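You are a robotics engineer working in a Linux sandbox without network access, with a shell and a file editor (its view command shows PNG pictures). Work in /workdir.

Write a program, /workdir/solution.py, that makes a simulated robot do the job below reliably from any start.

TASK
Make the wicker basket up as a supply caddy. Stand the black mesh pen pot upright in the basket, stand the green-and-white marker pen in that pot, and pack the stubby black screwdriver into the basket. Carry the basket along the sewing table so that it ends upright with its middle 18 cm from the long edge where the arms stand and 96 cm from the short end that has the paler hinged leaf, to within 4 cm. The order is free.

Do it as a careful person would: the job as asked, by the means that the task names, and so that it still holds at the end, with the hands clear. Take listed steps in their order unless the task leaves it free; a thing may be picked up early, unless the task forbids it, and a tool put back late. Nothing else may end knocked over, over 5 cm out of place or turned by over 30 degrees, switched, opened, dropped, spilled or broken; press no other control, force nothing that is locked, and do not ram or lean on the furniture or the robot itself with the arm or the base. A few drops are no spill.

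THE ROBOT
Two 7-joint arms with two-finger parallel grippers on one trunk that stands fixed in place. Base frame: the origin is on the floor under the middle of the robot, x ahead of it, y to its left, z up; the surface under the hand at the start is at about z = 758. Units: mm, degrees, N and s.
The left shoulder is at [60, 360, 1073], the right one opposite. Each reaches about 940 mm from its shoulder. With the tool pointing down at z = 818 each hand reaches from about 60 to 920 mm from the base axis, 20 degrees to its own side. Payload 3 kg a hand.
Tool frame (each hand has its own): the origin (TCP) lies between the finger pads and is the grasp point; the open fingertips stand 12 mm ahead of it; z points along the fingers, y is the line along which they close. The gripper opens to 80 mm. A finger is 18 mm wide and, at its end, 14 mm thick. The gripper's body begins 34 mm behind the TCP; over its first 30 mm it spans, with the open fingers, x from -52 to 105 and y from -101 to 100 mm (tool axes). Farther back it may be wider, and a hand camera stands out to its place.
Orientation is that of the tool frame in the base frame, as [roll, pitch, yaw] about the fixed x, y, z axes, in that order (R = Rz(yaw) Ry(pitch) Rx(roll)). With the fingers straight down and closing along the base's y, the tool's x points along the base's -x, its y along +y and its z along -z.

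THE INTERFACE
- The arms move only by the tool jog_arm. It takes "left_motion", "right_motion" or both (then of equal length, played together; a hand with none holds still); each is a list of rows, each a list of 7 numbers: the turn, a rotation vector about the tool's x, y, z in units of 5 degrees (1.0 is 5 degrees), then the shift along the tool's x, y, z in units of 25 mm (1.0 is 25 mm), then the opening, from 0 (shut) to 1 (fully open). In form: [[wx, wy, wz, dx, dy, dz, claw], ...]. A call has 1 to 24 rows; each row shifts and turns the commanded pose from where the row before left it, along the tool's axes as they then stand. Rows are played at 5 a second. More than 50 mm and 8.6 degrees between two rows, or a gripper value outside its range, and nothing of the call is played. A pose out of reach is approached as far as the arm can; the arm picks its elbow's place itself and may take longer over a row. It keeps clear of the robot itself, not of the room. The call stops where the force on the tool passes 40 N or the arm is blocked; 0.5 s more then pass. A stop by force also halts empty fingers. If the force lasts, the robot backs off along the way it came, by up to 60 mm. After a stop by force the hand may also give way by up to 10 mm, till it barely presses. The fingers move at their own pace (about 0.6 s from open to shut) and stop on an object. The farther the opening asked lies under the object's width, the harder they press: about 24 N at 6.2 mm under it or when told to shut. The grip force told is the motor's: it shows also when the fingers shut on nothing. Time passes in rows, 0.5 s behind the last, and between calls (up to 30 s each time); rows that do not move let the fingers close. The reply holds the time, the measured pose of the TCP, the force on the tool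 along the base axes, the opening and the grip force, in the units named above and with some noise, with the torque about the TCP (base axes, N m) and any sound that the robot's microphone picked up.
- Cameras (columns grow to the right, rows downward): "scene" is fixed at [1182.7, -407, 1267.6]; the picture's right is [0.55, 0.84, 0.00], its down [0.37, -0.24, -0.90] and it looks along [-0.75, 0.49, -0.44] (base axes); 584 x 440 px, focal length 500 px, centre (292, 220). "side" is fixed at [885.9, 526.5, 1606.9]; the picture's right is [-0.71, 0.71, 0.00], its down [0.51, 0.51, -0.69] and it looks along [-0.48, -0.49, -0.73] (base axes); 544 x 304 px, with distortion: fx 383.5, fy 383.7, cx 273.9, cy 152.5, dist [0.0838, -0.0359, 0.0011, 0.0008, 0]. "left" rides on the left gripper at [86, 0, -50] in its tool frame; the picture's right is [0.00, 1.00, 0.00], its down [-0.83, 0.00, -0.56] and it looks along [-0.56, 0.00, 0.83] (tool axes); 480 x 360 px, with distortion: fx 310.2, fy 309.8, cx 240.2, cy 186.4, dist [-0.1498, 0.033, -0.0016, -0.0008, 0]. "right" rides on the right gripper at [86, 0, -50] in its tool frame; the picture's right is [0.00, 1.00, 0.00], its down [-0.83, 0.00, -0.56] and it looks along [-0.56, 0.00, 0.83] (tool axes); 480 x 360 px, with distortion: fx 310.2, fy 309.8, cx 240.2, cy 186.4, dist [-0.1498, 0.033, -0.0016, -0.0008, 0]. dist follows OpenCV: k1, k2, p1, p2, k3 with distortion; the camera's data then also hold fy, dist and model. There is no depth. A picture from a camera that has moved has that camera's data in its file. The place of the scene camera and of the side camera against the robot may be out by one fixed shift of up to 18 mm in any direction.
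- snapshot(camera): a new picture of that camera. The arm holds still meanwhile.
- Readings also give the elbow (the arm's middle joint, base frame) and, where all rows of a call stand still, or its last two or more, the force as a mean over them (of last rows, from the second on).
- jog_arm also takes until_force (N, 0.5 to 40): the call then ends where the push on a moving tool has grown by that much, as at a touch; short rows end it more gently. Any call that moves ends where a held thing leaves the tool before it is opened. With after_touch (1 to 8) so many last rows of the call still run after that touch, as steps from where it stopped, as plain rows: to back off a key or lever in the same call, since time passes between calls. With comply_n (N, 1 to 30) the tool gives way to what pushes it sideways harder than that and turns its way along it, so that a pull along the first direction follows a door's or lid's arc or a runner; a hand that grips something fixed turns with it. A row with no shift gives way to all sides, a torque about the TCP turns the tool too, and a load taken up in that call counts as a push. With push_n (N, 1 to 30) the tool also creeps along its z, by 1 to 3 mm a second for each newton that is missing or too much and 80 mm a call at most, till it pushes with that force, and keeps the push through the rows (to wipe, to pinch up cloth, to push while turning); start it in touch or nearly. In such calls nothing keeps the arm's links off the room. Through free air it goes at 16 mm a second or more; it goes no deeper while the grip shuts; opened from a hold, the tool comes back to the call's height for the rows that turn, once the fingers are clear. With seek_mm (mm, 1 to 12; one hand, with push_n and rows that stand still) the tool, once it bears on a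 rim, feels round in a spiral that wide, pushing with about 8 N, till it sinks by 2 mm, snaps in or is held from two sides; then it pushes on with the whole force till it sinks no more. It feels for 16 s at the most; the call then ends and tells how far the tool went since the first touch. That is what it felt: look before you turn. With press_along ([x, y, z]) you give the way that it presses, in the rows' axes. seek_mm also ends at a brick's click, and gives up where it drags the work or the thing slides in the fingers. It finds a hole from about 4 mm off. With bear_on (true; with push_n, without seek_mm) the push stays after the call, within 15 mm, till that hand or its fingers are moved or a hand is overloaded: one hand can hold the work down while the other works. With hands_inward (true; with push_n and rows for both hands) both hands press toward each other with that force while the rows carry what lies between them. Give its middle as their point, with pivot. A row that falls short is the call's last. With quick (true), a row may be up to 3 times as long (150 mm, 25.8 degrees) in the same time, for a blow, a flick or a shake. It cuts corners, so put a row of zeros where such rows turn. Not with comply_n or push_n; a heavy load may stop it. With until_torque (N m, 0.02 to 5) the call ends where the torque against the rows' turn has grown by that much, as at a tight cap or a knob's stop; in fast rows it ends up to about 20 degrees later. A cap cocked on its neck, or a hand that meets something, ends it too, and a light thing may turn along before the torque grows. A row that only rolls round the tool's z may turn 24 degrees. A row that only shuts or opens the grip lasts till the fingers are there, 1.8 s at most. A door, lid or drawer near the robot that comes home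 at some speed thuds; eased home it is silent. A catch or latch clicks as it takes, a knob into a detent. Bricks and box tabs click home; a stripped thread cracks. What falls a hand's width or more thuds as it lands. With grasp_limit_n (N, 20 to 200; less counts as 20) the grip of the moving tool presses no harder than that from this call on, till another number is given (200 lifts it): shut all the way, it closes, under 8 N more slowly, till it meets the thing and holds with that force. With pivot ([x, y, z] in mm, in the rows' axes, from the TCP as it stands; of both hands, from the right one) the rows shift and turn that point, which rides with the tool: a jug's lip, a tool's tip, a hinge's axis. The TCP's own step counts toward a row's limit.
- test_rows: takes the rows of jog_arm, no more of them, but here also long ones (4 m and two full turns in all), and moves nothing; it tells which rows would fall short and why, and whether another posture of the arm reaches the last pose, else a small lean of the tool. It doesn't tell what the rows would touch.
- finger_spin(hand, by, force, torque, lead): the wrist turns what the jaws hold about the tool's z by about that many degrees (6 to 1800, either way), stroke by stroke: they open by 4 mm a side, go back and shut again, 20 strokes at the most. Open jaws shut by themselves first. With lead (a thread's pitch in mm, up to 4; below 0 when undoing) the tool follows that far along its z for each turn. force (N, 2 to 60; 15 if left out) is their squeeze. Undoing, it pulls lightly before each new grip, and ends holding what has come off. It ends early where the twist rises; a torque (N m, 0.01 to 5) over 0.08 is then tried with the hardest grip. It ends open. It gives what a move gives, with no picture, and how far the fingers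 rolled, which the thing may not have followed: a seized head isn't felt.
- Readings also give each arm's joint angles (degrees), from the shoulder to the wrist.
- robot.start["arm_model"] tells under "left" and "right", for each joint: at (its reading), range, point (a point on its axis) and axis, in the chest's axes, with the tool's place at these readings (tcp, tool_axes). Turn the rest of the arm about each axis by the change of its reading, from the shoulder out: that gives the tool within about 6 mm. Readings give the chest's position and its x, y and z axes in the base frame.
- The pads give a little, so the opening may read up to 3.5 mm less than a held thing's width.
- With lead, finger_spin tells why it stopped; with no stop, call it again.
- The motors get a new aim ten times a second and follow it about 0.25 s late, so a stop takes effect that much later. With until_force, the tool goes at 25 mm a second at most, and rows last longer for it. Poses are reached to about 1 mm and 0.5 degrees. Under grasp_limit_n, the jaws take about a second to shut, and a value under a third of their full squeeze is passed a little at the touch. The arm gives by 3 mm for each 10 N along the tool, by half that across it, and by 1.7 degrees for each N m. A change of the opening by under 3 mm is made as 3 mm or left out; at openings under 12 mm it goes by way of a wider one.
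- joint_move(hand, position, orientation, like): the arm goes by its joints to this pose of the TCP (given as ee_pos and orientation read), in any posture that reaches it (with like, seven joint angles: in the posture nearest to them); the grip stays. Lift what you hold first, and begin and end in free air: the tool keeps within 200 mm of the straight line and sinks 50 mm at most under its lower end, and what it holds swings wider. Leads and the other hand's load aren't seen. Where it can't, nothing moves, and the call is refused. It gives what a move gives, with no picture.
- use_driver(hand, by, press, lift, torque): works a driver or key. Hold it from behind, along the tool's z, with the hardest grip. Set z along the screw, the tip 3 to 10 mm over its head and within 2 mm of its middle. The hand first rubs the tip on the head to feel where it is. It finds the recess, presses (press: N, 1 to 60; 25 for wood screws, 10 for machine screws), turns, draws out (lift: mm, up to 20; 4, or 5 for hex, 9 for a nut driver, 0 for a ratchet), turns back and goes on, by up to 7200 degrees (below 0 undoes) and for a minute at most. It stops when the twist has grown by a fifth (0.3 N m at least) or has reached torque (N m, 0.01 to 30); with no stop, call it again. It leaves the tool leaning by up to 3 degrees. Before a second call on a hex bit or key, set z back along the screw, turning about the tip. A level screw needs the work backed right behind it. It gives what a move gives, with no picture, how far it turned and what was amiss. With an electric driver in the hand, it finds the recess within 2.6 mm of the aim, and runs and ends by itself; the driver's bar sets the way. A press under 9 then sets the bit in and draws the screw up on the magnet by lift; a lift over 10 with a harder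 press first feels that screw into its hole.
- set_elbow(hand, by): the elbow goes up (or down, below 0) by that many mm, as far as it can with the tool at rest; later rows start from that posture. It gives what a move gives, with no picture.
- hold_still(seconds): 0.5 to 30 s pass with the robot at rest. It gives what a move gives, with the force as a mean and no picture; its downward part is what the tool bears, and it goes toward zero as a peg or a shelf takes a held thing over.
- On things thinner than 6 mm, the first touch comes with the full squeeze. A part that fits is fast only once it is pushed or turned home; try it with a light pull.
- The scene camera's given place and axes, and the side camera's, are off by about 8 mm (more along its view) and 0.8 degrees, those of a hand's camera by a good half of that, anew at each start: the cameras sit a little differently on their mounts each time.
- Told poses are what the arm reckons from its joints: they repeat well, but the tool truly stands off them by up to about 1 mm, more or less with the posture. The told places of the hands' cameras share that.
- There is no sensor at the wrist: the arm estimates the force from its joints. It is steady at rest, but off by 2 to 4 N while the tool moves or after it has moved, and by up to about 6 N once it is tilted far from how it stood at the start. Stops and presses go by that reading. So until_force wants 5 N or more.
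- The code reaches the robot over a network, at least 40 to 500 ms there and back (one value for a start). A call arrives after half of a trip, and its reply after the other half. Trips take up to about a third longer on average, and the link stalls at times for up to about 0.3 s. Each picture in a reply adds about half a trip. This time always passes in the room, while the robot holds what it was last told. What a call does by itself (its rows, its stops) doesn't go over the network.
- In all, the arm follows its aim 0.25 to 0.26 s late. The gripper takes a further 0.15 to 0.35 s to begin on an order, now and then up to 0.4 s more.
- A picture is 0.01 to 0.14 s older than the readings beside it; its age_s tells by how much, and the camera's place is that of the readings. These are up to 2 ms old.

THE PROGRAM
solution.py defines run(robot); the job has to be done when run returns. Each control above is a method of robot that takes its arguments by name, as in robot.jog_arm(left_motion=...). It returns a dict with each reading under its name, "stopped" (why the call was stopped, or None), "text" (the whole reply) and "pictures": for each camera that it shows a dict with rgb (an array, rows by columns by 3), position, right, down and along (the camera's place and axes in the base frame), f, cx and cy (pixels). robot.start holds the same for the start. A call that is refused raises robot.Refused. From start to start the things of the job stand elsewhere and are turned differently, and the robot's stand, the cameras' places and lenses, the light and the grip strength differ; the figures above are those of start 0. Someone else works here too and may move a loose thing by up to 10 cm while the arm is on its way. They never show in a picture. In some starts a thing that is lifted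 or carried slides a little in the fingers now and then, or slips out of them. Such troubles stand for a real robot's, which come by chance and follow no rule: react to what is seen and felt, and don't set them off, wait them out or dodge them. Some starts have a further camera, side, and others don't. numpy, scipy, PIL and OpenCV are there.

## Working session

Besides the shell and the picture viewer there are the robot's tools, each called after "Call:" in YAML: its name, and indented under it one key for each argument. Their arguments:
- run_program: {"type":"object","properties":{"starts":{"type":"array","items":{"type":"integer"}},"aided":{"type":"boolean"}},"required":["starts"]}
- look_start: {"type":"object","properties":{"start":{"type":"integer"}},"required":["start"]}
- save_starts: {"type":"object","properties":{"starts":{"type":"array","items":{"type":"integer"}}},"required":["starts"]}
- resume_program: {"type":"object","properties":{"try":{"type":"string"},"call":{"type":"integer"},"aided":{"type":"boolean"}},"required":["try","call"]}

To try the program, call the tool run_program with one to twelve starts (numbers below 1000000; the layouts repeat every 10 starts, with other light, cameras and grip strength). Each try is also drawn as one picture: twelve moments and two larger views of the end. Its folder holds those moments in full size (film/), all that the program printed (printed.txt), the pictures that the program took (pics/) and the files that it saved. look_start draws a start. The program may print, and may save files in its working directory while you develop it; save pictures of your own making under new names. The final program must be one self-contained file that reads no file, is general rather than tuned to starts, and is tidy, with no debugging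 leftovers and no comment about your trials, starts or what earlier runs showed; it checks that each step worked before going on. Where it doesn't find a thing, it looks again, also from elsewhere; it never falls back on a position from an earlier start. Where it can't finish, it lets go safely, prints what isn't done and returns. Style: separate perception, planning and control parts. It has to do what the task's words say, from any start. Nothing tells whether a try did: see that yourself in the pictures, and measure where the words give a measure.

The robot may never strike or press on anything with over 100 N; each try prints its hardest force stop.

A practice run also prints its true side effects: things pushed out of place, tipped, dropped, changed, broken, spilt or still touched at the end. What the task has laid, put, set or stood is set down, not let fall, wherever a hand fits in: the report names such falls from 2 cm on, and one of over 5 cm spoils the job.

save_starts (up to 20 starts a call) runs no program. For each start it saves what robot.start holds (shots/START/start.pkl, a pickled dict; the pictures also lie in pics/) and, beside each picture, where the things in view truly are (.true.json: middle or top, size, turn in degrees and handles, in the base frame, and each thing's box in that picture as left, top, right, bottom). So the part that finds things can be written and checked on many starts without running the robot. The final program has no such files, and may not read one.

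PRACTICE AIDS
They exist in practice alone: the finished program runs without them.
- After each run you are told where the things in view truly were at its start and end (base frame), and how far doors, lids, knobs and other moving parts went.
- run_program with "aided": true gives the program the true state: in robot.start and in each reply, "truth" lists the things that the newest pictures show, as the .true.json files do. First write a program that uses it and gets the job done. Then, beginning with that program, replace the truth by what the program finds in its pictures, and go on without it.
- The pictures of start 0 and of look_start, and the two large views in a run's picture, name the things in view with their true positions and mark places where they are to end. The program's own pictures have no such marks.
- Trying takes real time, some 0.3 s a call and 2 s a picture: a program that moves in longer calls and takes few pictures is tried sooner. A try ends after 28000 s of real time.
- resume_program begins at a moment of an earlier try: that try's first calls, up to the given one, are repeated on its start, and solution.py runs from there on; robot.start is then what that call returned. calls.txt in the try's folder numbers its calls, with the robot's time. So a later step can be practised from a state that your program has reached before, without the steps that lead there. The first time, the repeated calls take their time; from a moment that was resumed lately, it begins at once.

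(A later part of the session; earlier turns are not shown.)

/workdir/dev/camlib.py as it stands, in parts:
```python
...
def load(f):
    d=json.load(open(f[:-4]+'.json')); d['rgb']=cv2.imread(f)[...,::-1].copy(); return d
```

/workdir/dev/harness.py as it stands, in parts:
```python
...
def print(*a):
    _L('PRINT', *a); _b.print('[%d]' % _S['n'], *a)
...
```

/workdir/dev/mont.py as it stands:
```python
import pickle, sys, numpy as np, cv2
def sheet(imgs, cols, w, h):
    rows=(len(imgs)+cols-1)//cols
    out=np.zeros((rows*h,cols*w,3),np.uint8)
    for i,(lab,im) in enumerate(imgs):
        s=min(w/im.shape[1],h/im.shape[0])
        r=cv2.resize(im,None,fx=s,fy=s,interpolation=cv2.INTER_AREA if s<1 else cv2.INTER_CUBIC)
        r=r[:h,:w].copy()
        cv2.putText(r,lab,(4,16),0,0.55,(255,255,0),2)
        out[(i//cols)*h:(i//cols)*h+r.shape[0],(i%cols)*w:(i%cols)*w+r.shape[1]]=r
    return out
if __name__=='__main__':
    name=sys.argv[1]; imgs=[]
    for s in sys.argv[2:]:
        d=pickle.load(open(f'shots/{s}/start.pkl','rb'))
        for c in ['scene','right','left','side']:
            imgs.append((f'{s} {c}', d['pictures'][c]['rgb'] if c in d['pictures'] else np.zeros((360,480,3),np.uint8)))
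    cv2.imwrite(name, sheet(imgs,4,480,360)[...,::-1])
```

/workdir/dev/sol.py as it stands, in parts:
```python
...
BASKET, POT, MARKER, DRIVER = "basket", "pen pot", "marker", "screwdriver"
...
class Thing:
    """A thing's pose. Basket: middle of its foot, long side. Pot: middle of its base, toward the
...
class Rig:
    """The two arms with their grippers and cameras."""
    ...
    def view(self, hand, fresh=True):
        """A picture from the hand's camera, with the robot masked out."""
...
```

```bash
cd /workdir; grep -v '   true' runs/007_start1/log.txt | cut -c1-260 | head -90
```

```text
  1   3.4  jog left 13  [616.0, 561.2, 1167.7] [-180.0, -25.1, 179.9] F [-2.4, 2.2, -1.3] o 79.9 q7 -21.9 
  1   3.4  jog right 13  [616.8, -399.7, 1168.1] [179.9, -25.2, -179.9] F [-2.3, -0.1, -0.2] o 79.9 q7 -4.3 
  3   3.4 find_table (array([474., 697., 758.]), np.float64(0.32500000000000073), 'goal', array([ 659.4, -262. ,  758. ]), [660.0, -160.0, 758.0]) 0.3s
  3   3.4 find_thing v1 pen pot score 0.31 at [542.8 468.4 807. ] hd 0 el 90 ERR [-3.2 -7.6  0. ] 0 (tilt 0) 0.1s
  3   3.4 find_thing v2 pen pot score 0.20 at [943.1 -64.2 798. ] hd -27 el 0 ERR [ 397.1 -540.2   -9. ] 0 (tilt 0) 1.2s
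  3   3.4 find_thing v3 pen pot score 0.59 at [541.2 479.9 807. ] hd 0 el 90 ERR [-4.8  3.9  0. ] 0 (tilt 0) 0.1s
  3   3.4 find_thing v4 pen pot score 0.30 at [ 855.3 -600.3  807. ] hd 0 el 90 ERR [  309.3 -1076.3     0. ] 0 (tilt 0) 0.1s
  3   3.4 find_thing v1 screwdriver score 0.43 at [905.6 243.4 774. ] hd -7 el 0 ERR [ 82.6 525.4   0. ] 59 (tilt 0) 0.6s
  3   3.4 find_thing v2 screwdriver score 0.48 at [895.6  63.9 774. ] hd 161 el 0 ERR [ 72.6 345.9   0. ] 47 (tilt 0) 0.5s
  3   3.4 find_thing v3 screwdriver score 0.39 at [782.6 238.8 774. ] hd -17 el 0 ERR [-40.4 520.8   0. ] 49 (tilt 0) 0.3s
  3   3.4 find_thing v4 screwdriver score 0.89 at [ 819.5 -272.6  774. ] hd -72 el 0 ERR [-3.5  9.4  0. ] -6 (tilt 0) 0.4s
  3   3.4 find_thing v1 marker score 0.00 at [513.2 472.9 834.5] hd -180 el -90 ERR [-75.8 959.9  67.5] -75 (tilt 0) 0.1s
  3   3.4 find_thing v2 marker score 1.00 at [ 589.6 -484.8  767. ] hd -104 el 0 ERR [0.6 2.2 0. ] 1 (tilt 0) 0.2s
  3   3.4 find_thing v3 marker score 0.01 at [553.3 477.8 826.3] hd 168 el -61 ERR [-35.7 964.8  59.3] -87 (tilt 0) 0.2s
  3   3.4 find_thing v4 marker score 1.00 at [ 588.1 -483.4  767. ] hd -105 el 0 ERR [-0.9  3.6  0. ] 0 (tilt 0) 0.2s
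  3   3.4 >> review
  3   3.4 >> locate basket
  3   3.4 >> look_at [636.1   9.9 758. ] 
  5  14.6  jog right 13  [665.1, -18.6, 1094.8] [180.0, -25.9, 134.9] F [-3.4, 1.3, 1.2] o 79.9 q7 66.2 
  6  14.6 find_thing v5 basket score 0.86 at [640.1  12.7 758. ] hd 99 el 0 ERR [1.1 4.7] -0 (tilt 0) 0.1s
  6  14.6 >> pick_up screwdriver
  8  20.7  jog right 24  [802.7, -267.5, 908.4] [179.7, -19.0, -78.4] F [-1.5, -0.9, 1.1] o 79.9 q7 -77.8 
  9  21.6  jog right 2  [820.3, -273.5, 899.8] [-179.9, -19.8, -72.4] F [-1.8, -0.4, 0.4] o 79.9 q7 -83.3 
 10  22.6  jog right 1  [820.2, -273.5, 899.9] [-179.9, -19.8, -72.4] F [-1.9, -0.5, 0.5] o 64.1 q7 -83.3 
 11  22.6 find_thing v6 screwdriver score 0.97 at [ 816.5 -278.6  774. ] hd -65 el 0 ERR [-6.5  3.4  0. ] 1 (tilt 0) 0.2s
 12  27.2  jog right 18 uf [816.2, -278.9, 825.1] [179.8, -20.0, -65.2] F [-0.7, 0.0, 2.8] o 64.1 q7 -86.4 
 13  27.2 find_thing v7 screwdriver score 0.97 at [ 813.5 -274.6  774. ] hd -64 el 0 ERR [-9.5  7.4  0. ] 2 (tilt 0) 0.2s
 14  30.9  jog right 13 uf [813.5, -273.9, 774.2] [179.8, -20.0, -64.3] F [-0.7, -0.3, 3.1] o 64.1 q7 -85.0 
 15  32.5  jog right 1  [813.6, -273.8, 774.6] [-179.7, -20.3, -64.4] F [-1.2, -1.2, 2.1] o 34.6 q7 -84.5 
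 16  34.3  jog right 6 uf [813.2, -274.6, 799.5] [179.6, -19.8, -64.1] F [-0.3, 0.2, 0.3] o 34.6 q7 -86.0 
 17  35.9  jog right 5  [812.9, -275.1, 899.6] [179.8, -19.8, -64.1] F [-0.7, -1.0, -0.6] o 34.6 q7 -89.4 
 17  35.9 >> put_in right  
 17  35.9 >> watch left
 19  39.6  jog left 15  [594.9, 271.4, 1094.6] [179.7, 9.8, 100.1] F [-0.1, 1.0, -1.3] o 79.9 q7 -78.1 
 20  40.3  jog left 1  [595.0, 271.9, 1094.8] [179.7, 9.8, 100.2] F [-0.1, 1.1, -1.3] o 79.9 q7 -78.0 
 21  40.3 find_thing v8 basket score 0.49 at [642.1  18.2 758. ] hd 98 el 0 ERR [ 3.1 10.2] -1 (tilt 0) 0.2s
 23  42.8  jog right 16  [736.6, -156.9, 904.1] [-179.7, -19.9, -31.5] F [-0.1, 0.4, 1.4] o 0.0 q7 -103.9 STOP stopped in row 8 (right hand): the held thing left the tool; the commanded pose is now the measured one
 23  42.8 SOUND heard thud
 23  42.8 PRINT Setback: the screwdriver has left the right hand.
 23  42.8 >> let_go
 24  44.0  jog right 1  [736.6, -157.1, 904.0] [-179.7, -19.8, -31.4] F [-0.3, 0.6, 0.8] o 44.3 q7 -104.1 
 25  45.2  jog right 3  [736.1, -156.5, 930.3] [-179.7, -19.8, -31.5] F [-0.5, -0.3, 0.0] o 44.3 q7 -105.6 
 25  45.2 >> review
 25  45.2 >> locate basket
 25  45.2 >> look_at [640.1  12.7 758. ] 
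 27  47.9  jog right 10  [604.8, 33.4, 1093.9] [179.9, -26.1, -30.1] F [-0.6, 0.1, 1.3] o 44.3 q7 -91.5 
 28  49.1  jog right 1  [604.8, 33.1, 1095.0] [179.9, -26.1, -30.1] F [0.2, 0.3, 0.8] o 79.9 q7 -91.6 
 29  49.1 find_thing v9 basket score 0.81 at [635.4   5.9 758. ] hd 100 el 0 ERR [-3.6 -3.1] 1 (tilt 0) 0.1s
 29  49.1 >> locate screwdriver
 29  49.1 >> look_at [635.4   5.9 758. ] 
 31  50.6  jog right 3  [600.7, 26.3, 1094.6] [179.9, -26.1, -30.1] F [-0.2, 0.5, 1.6] o 79.9 q7 -91.7 
 32  50.6 find_thing v10 screwdriver score 0.15 at [ 498.9 -113.6  774. ] hd -73 el 0 ERR [-224.1   42.4    0. ] -72 (tilt 154) 0.1s
 33  56.0  jog left 23  [616.9, 560.2, 1167.9] [-179.8, -25.0, 179.9] F [-3.1, 1.8, -0.3] o 79.9 q7 -21.6 
 33  56.0  jog right 23  [618.5, -400.1, 1166.8] [179.8, -24.9, -179.7] F [-2.3, 0.9, 1.5] o 79.9 q7 -4.7 
 35  56.0 find_thing v11 screwdriver score 0.40 at [786.6 237.3 774. ] hd -14 el 0 ERR [ 63.6 393.3   0. ] -13 (tilt 154) 0.4s
 35  56.0 find_thing v12 screwdriver score 0.93 at [ 723.3 -153.1  774. ] hd 180 el 0 ERR [0.3 2.9 0. ] 1 (tilt 154) 0.4s
 35  56.0 >> look_at [ 723.3 -153.1  758. ] 
 37  60.1  jog right 11  [745.7, -192.0, 975.3] [-179.6, -26.0, 119.9] F [-3.5, 1.9, 0.4] o 79.9 q7 59.2 
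 38  60.1 find_thing v13 screwdriver score 0.91 at [ 729.3 -154.6  774. ] hd 177 el 0 ERR [6.3 1.4 0. ] -2 (tilt 154) 0.1s
 38  60.1 >> make_room screwdriver
 38  60.1 >> carry [605.4 125.9 758. ]
 40  66.0  jog left 15  [608.8, 157.8, 989.4] [-172.3, 0.0, -170.2] F [-1.4, 1.8, 0.6] o 79.9 q7 22.9 
 42  69.3  jog right 13  [661.9, -146.4, 989.6] [171.8, 0.3, -170.0] F [-1.3, 1.7, 1.2] o 79.9 q7 3.1 
 43  70.5  jog left 1  [608.7, 158.2, 989.5] [-172.3, 0.0, -169.7] F [-1.9, 1.4, 0.3] o 43.9 q7 23.3 
 43  70.5  jog right 1  [662.1, -146.1, 989.8] [171.8, 0.4, -170.0] F [-2.3, 1.9, 1.4] o 43.9 q7 3.0 
 45  70.5 rim_in_place True 0.1s
 46  75.3  jog left 19 uf [609.2, 158.5, 895.8] [-172.1, 0.0, -170.1] F [-0.9, 2.1, -1.9] o 43.9 q7 20.6 
 46  75.3  jog right 19 uf [662.8, -146.3, 896.2] [172.0, 0.0, -170.0] F [-1.6, 1.1, 2.0] o 43.9 q7 1.8 
 48  75.3 rim_in_place True 0.1s
 49  78.6  jog left 12 uf [607.9, 157.7, 839.4] [-171.7, 0.2, -170.1] F [-0.7, 1.5, 1.2] o 43.9 q7 18.8 
 49  78.6  jog right 12 uf [662.6, -145.5, 839.9] [172.0, 0.0, -170.0] F [-1.2, 2.0, 2.7] o 43.9 q7 1.0 
 50  80.5  jog left 1  [607.5, 156.1, 839.6] [-171.5, 0.3, -170.3] F [-1.3, -1.5, 0.6] o 7.9 q7 18.6 
 50  80.5  jog right 1  [662.2, -144.5, 840.3] [171.7, 0.0, -170.2] F [0.0, 3.8, 3.9] o 7.9 q7 1.0 
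 51  82.5  jog left 7  [607.4, 156.6, 876.8] [-172.0, 0.2, -170.2] F [-2.0, -1.4, -3.2] o 7.9 q7 20.2 
 51  82.5  jog right 7  [662.1, -144.8, 878.7] [171.6, 0.0, -170.1] F [-3.1, 3.1, 1.9] o 7.9 q7 1.5 
 52  86.2  jog left 16  [577.5, 277.3, 876.1] [-172.0, 0.2, -170.2] F [-2.8, -4.6, -4.0] o 7.9 q7 5.6 
 52  86.2  jog right 16  [631.8, -24.2, 877.3] [171.2, 0.0, -170.2] F [-2.1, 2.8, 3.7] o 7.9 q7 13.5 
 53  90.1  jog left 19 uf [577.7, 276.5, 841.5] [-171.8, 0.3, -170.3] F [-1.0, -0.7, -1.1] o 7.9 q7 3.6 STOP stopped in row 16 (right hand): the force on the tool changed by as much as was asked; the commanded pose now lies on the row's line, as far along as t
 53  90.1  jog right 19 uf [631.8, -24.7, 844.8] [171.3, 0.1, -170.2] F [-3.1, 4.7, 1.7] o 7.9 q7 13.1 STOP stopped in row 16 (right hand): the force on the tool changed by as much as was asked; the commanded pose now lies on the row's line, as far along as th
 54  91.3  jog right 6 uf [631.9, -24.9, 844.9] [171.3, 0.1, -170.2] F [-3.7, 4.3, 2.2] o 7.9 q7 13.1 STOP stopped in row 3 (right hand): the force on the tool changed by as much as was asked; the commanded pose now lies on the row's line, as far along as the 
 55  92.7  jog left 1  [577.8, 276.3, 841.0] [-171.8, 0.4, -170.3] F [-2.3, 0.8, -0.6] o 40.0 q7 3.6 
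 55  92.7  jog right 1  [631.6, -26.4, 844.8] [172.0, -0.1, -170.2] F [-2.4, 1.1, 0.3] o 40.0 q7 13.7 
 56  95.0  jog left 9 uf [577.2, 276.4, 885.6] [-171.8, 0.3, -170.3] F [-1.7, -0.1, -1.0] o 40.0 q7 5.7 
 56  95.0  jog right 9 uf [631.9, -26.1, 890.5] [172.0, -0.1, -170.2] F [-1.8, 0.3, -0.8] o 40.0 q7 14.3 
 57  96.2  jog left 3  [577.2, 276.8, 985.8] [-171.8, 0.4, -170.2] F [-1.5, 1.2, -2.2] o 40.0 q7 9.6 
 57  96.2  jog right 3  [631.7, -26.0, 989.9] [172.0, -0.1, -170.2] F [-2.8, 1.4, 0.7] o 40.0 q7 15.6 
 57  96.2 >> review
 57  96.2 >> locate basket
 57  96.2 >> look_at [605.4 125.9 758. ] 
 58  96.2 >> rest right
```

View /workdir/runs/007_start1/film.png

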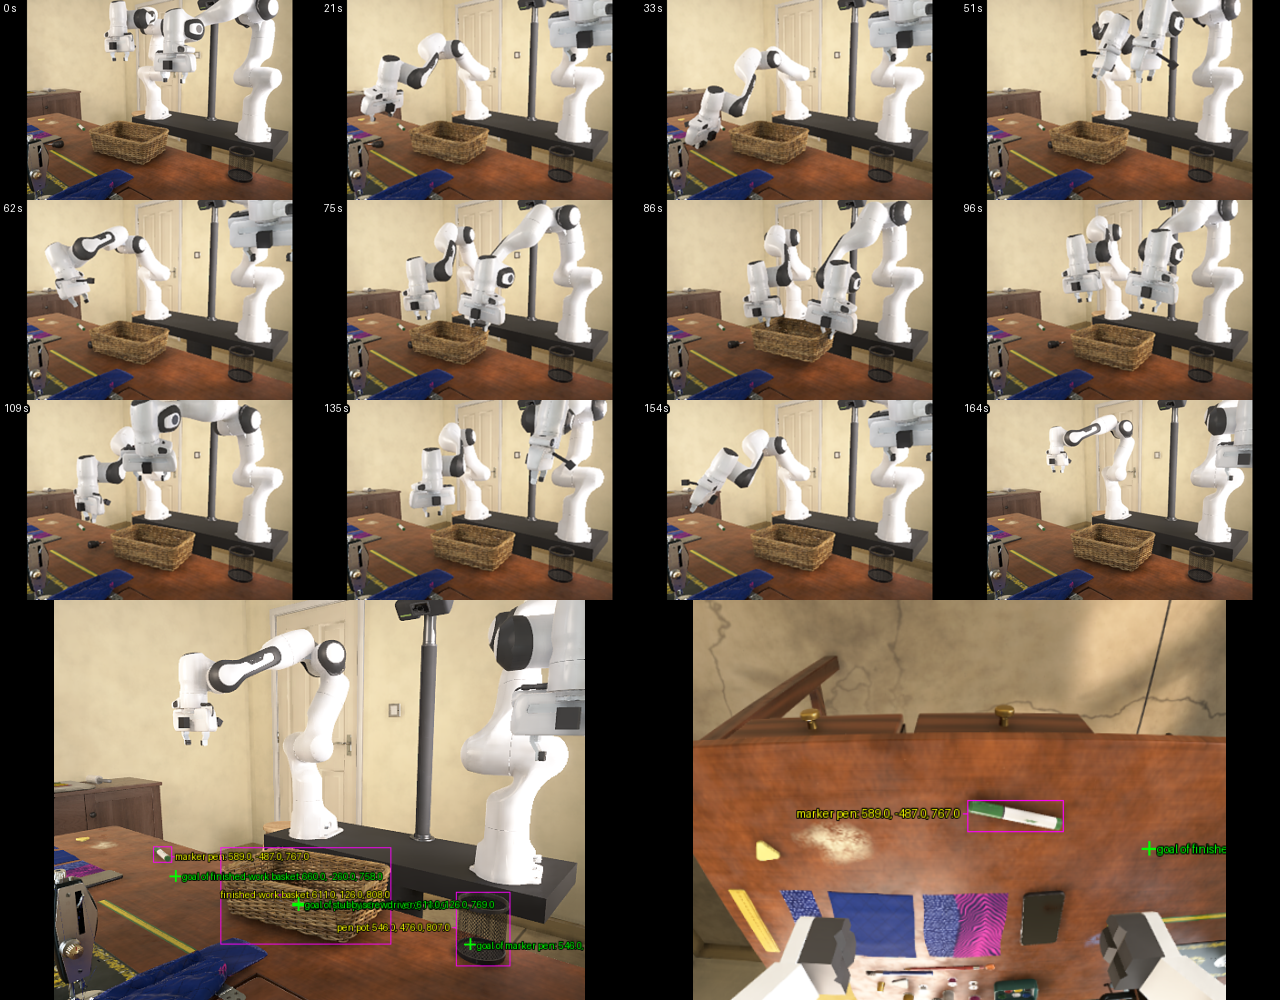

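```bash
cd /workdir; awk '$1>=13 && $1<=24' runs/007_start1/log.txt | grep true | sed "s/.*'scr'/scr/" ; awk '$1>=58 && $1<=82' runs/007_start1/log.txt | sed "s/true.*'scr'/scr/" | cut -c1-230; cat > dev/vshow.py <<'E'
import sys, pickle
sys.path.insert(0,'/workdir/dev')
from sol import *
from mont import sheet
def views(run):
    with open(run+'/views.pkl','rb') as f:
        while True:
            try: d=pickle.load(f)
            except EOFError: return
            d['picture']['rgb']=cv2.imdecode(d['picture']['rgb'],1); yield d
class _R: pass
def view_of(d):
    rig=Rig.__new__(Rig); rig.readings=dict(d['readings'],pictures={d['hand']:d['picture']}); rig.tints={d['hand']:d['tint']}
    rig.loads={h:Thing(*l) for h,l in d['loads'].items()}
    return rig.view(d['hand'],fresh=False),rig
NAMES={BASKET:'finished-work basket',POT:'pen pot',MARKER:'marker pen',DRIVER:'stubby screwdriver'}
if __name__=='__main__':
    out=[]
    for a in sys.argv[1:]:
        run,ids=a.split(':'); ids=[int(i) for i in ids.split(',')] if ids else None
        import glob; run=glob.glob('/workdir/runs/'+run)[0]
        for d in views(run):
            if ids is None or d['id'] in ids:
                v,_=view_of(d); im=d['picture']['rgb'].copy(); m=np.isnan(v.maps['wood']); im[m]=im[m]*0.7+[60,0,0]
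                out.append((f"{run.split('start')[-1]} v{d['id']} c{d['call']} {d['hand']} {d['caller']}",im[...,::-1]))
    cv2.imwrite('/workdir/dev/m.png',sheet(out,4 if len(out)>6 else 3,480,360))
E
python3 dev/vshow.py 007_start1:3,4,5,6,7,8,13,14,15,16,17,18
```

```text
scr, '[ 823. -282.  774.]', '-66.0', '0')]
scr, '[ 818. -284.  774.]', '-61.0', '11')]
scr, '[ 818. -285.  799.]', '-61.0', '11')]
scr, '[ 818. -285.  899.]', '-61.0', '11')]
scr, '[ 818. -285.  899.]', '-61.0', '11')]
scr, '[ 818. -285.  900.]', '-61.0', '11')]
scr, '[ 723. -156.  774.]', '179.0', '154')]
scr, '[ 723. -156.  774.]', '179.0', '154')]
 58  96.2 >> rest right
 59 100.7  jog right 19  [401.6, -561.0, 1101.5] [-179.9, -0.1, 180.0] F [-1.2, 2.2, 1.6] o 40.0 q7 -21.1 
 59 100.7    scr, '[ 723. -156.  774.]', '179.0', '154')]
 60 102.9  jog left 8  [640.7, 146.4, 1095.0] [-180.0, -26.1, -150.0] F [-2.4, -0.7, -0.9] o 40.0 q7 43.4 
 60 102.9    scr, '[ 723. -156.  774.]', '179.0', '154')]
 61 104.1  jog left 1  [640.5, 146.5, 1095.2] [-180.0, -26.1, -150.1] F [-2.9, 0.0, -0.5] o 79.9 q7 43.4 
 61 104.1    scr, '[ 723. -156.  774.]', '179.0', '154')]
 62 104.1 find_thing v18 basket score 0.68 at [604.1 125.2 758. ] hd 100 el 0 ERR [-6.9 -0.8] -0 (tilt 0) 0.1s
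 62 104.1 >> pick_up screwdriver
 64 109.0  jog right 18  [728.5, -153.0, 899.1] [179.7, 0.1, 176.7] F [-2.7, -0.3, 1.2] o 40.0 q7 19.9 
 64 109.0    scr, '[ 723. -156.  774.]', '179.0', '154')]
 65 110.2  jog right 1  [728.8, -153.5, 899.4] [179.7, 0.1, 176.7] F [-2.8, -0.2, 1.0] o 64.1 q7 19.9 
 65 110.2    scr, '[ 723. -156.  774.]', '179.0', '154')]
 66 110.2 find_thing v19 screwdriver score 0.93 at [ 727.3 -151.1  774. ] hd 177 el 0 ERR [4.3 4.9 0. ] -2 (tilt 154) 0.2s
 67 114.7  jog right 17 uf [727.6, -151.5, 824.3] [-179.8, 0.0, 177.1] F [-0.8, 1.4, 3.0] o 64.1 q7 20.1 
 67 114.7    scr, '[ 723. -156.  774.]', '179.0', '154')]
 68 114.7 find_thing v20 screwdriver score 0.74 at [ 731.8 -151.1  774. ] hd 175 el 0 ERR [8.8 4.9 0. ] -4 (tilt 154) 0.3s
 69 118.2  jog right 12 uf [731.8, -151.3, 774.1] [-179.8, 0.1, 174.9] F [-2.9, 0.5, 2.6] o 64.1 q7 22.0 
 69 118.2    scr, '[ 723. -156.  774.]', '179.0', '154')]
 70 119.9  jog right 1  [731.8, -151.4, 774.1] [-179.8, 0.1, 174.9] F [-2.5, 0.4, 1.9] o 36.4 q7 22.0 
 70 119.9    scr, '[ 723. -152.  774.]', '-176.0', '154')]
 71 121.9  jog right 5 uf [731.9, -151.4, 798.8] [179.7, -0.1, 174.9] F [-2.0, 2.7, -0.8] o 31.0 q7 21.6 
 71 121.9    scr, '[ 727. -152.  779.]', '177.0', '153')]
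 72 123.5  jog right 5  [731.3, -150.9, 899.1] [-180.0, -0.3, 175.4] F [-1.6, 1.9, -0.2] o 31.0 q7 21.5 
 72 123.5    scr, '[ 726. -152.  879.]', '178.0', '153')]
 72 123.5 >> put_in right  
 72 123.5 >> watch left
 74 128.0  jog left 19  [557.6, 384.2, 1094.8] [179.7, 9.9, 100.2] F [-0.7, 0.7, 0.7] o 79.9 q7 -89.7 
 74 128.0    scr, '[ 727. -151.  879.]', '178.0', '153')]
 75 128.7  jog left 1  [557.7, 384.0, 1094.7] [179.8, 9.9, 100.3] F [-0.7, 0.7, 0.7] o 79.9 q7 -89.5 
 75 128.7    scr, '[ 727. -152.  879.]', '178.0', '153')]
 76 128.7 find_thing v21 basket score 0.46 at [611.9 134.7 758. ] hd 101 el 0 ERR [0.9 8.7] 1 (tilt 0) 0.1s
 78 132.0  jog right 24  [671.0, -53.8, 901.8] [-179.7, -0.3, -108.4] F [-1.8, 0.7, 1.8] o 6.8 q7 -38.5 STOP stopped in row 13 (right hand): the held thing left the tool; the commanded pose is now the measured one
 78 132.0    scr, '[ 458. -148.  765.]', '-25.0', '122')]
 78 132.0 SOUND heard thud
 78 132.0 PRINT Setback: the screwdriver has left the right hand.
 78 132.0 >> let_go
 79 133.4  jog right 1  [670.9, -53.8, 901.9] [-179.7, -0.3, -108.3] F [-1.1, 0.2, 1.8] o 43.9 q7 -38.6 
 79 133.4    scr, '[-104. -600.   22.]', '-98.0', '67')]
 79 133.4 SOUND heard thud, thud, thud
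 80 134.6  jog right 3  [671.1, -53.9, 929.8] [-179.7, -0.3, -108.3] F [-1.7, 0.3, 0.9] o 43.9 q7 -39.0 
 80 134.6    scr, '[-133. -626.   18.]', '-53.0', '135')]
 80 134.6 >> review
 80 134.6 >> locate basket
 80 134.6 >> look_at [604.1 125.2 758. ] 
 81 134.6 test left hand would fall short: row 4, 5 (row 4: the arm would meet the other arm; short by 4.0 mm and 1.0 degrees; no clear posture reaches the last pose from here; it does with the tool turned by [-8.0,
 82 134.6 test left hand would fall short: row 5 (row 5: the arm would meet the other arm; short by 9.0 mm and 0.0 degrees; no clear posture reaches the last pose from here; it does with the tool turned by [-8.0, -1
```

View /workdir/dev/m.png

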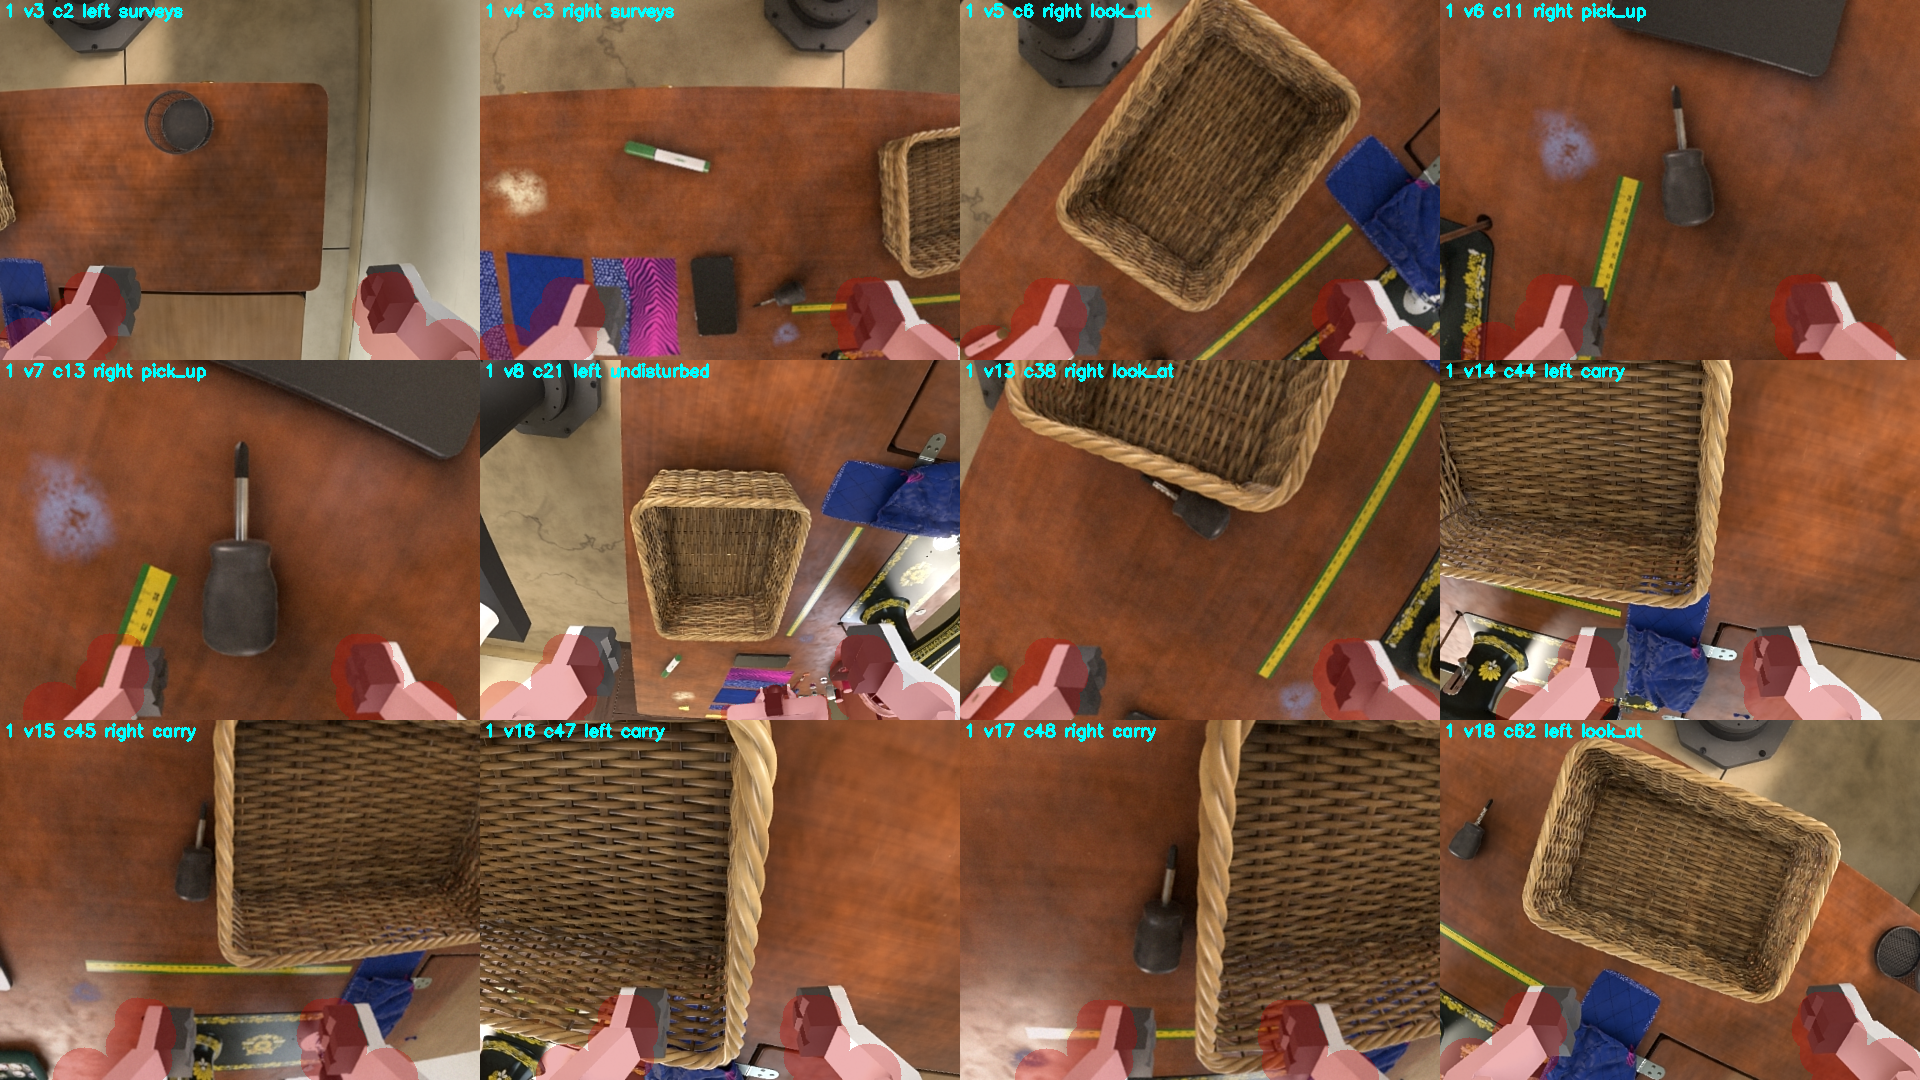

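```bash
cd /workdir; python3 - <<'E'
import pickle, cv2, numpy as np, sys
sys.path.insert(0,'dev')
from mont import sheet
out=[]
for s,c in [(0,'left'),(0,'right'),(1,'right'),(2,'left'),(13,'right'),(14,'left'),(25,'right'),(37,'left')]:
    d=pickle.load(open(f'shots/{s}/start.pkl','rb')); p=d['pictures'][c]
    print(s,c,p['f'],p['cx'],p['cy'],p['dist'],d[c+'_opening'])
    out.append((f'{s} {c}',p['rgb'][240:,:,::-1].copy()))
cv2.imwrite('dev/m.png',sheet(out,2,960,240))
E
```

```text
0 left 310.2 240.2 186.4 [-0.1498  0.033  -0.0016 -0.0008  0.    ] 80.1
0 right 310.2 240.2 186.4 [-0.1498  0.033  -0.0016 -0.0008  0.    ] 80.1
1 right 310.2 240.2 186.4 [-0.1498  0.033  -0.0016 -0.0008  0.    ] 79.9
2 left 310.2 240.2 186.4 [-0.1498  0.033  -0.0016 -0.0008  0.    ] 80.0
13 right 310.2 240.2 186.4 [-0.1498  0.033  -0.0016 -0.0008  0.    ] 80.1
14 left 310.2 240.2 186.4 [-0.1498  0.033  -0.0016 -0.0008  0.    ] 80.0
25 right 310.2 240.2 186.4 [-0.1498  0.033  -0.0016 -0.0008  0.    ] 80.0
37 left 310.2 240.2 186.4 [-0.1498  0.033  -0.0016 -0.0008  0.    ] 79.9
```

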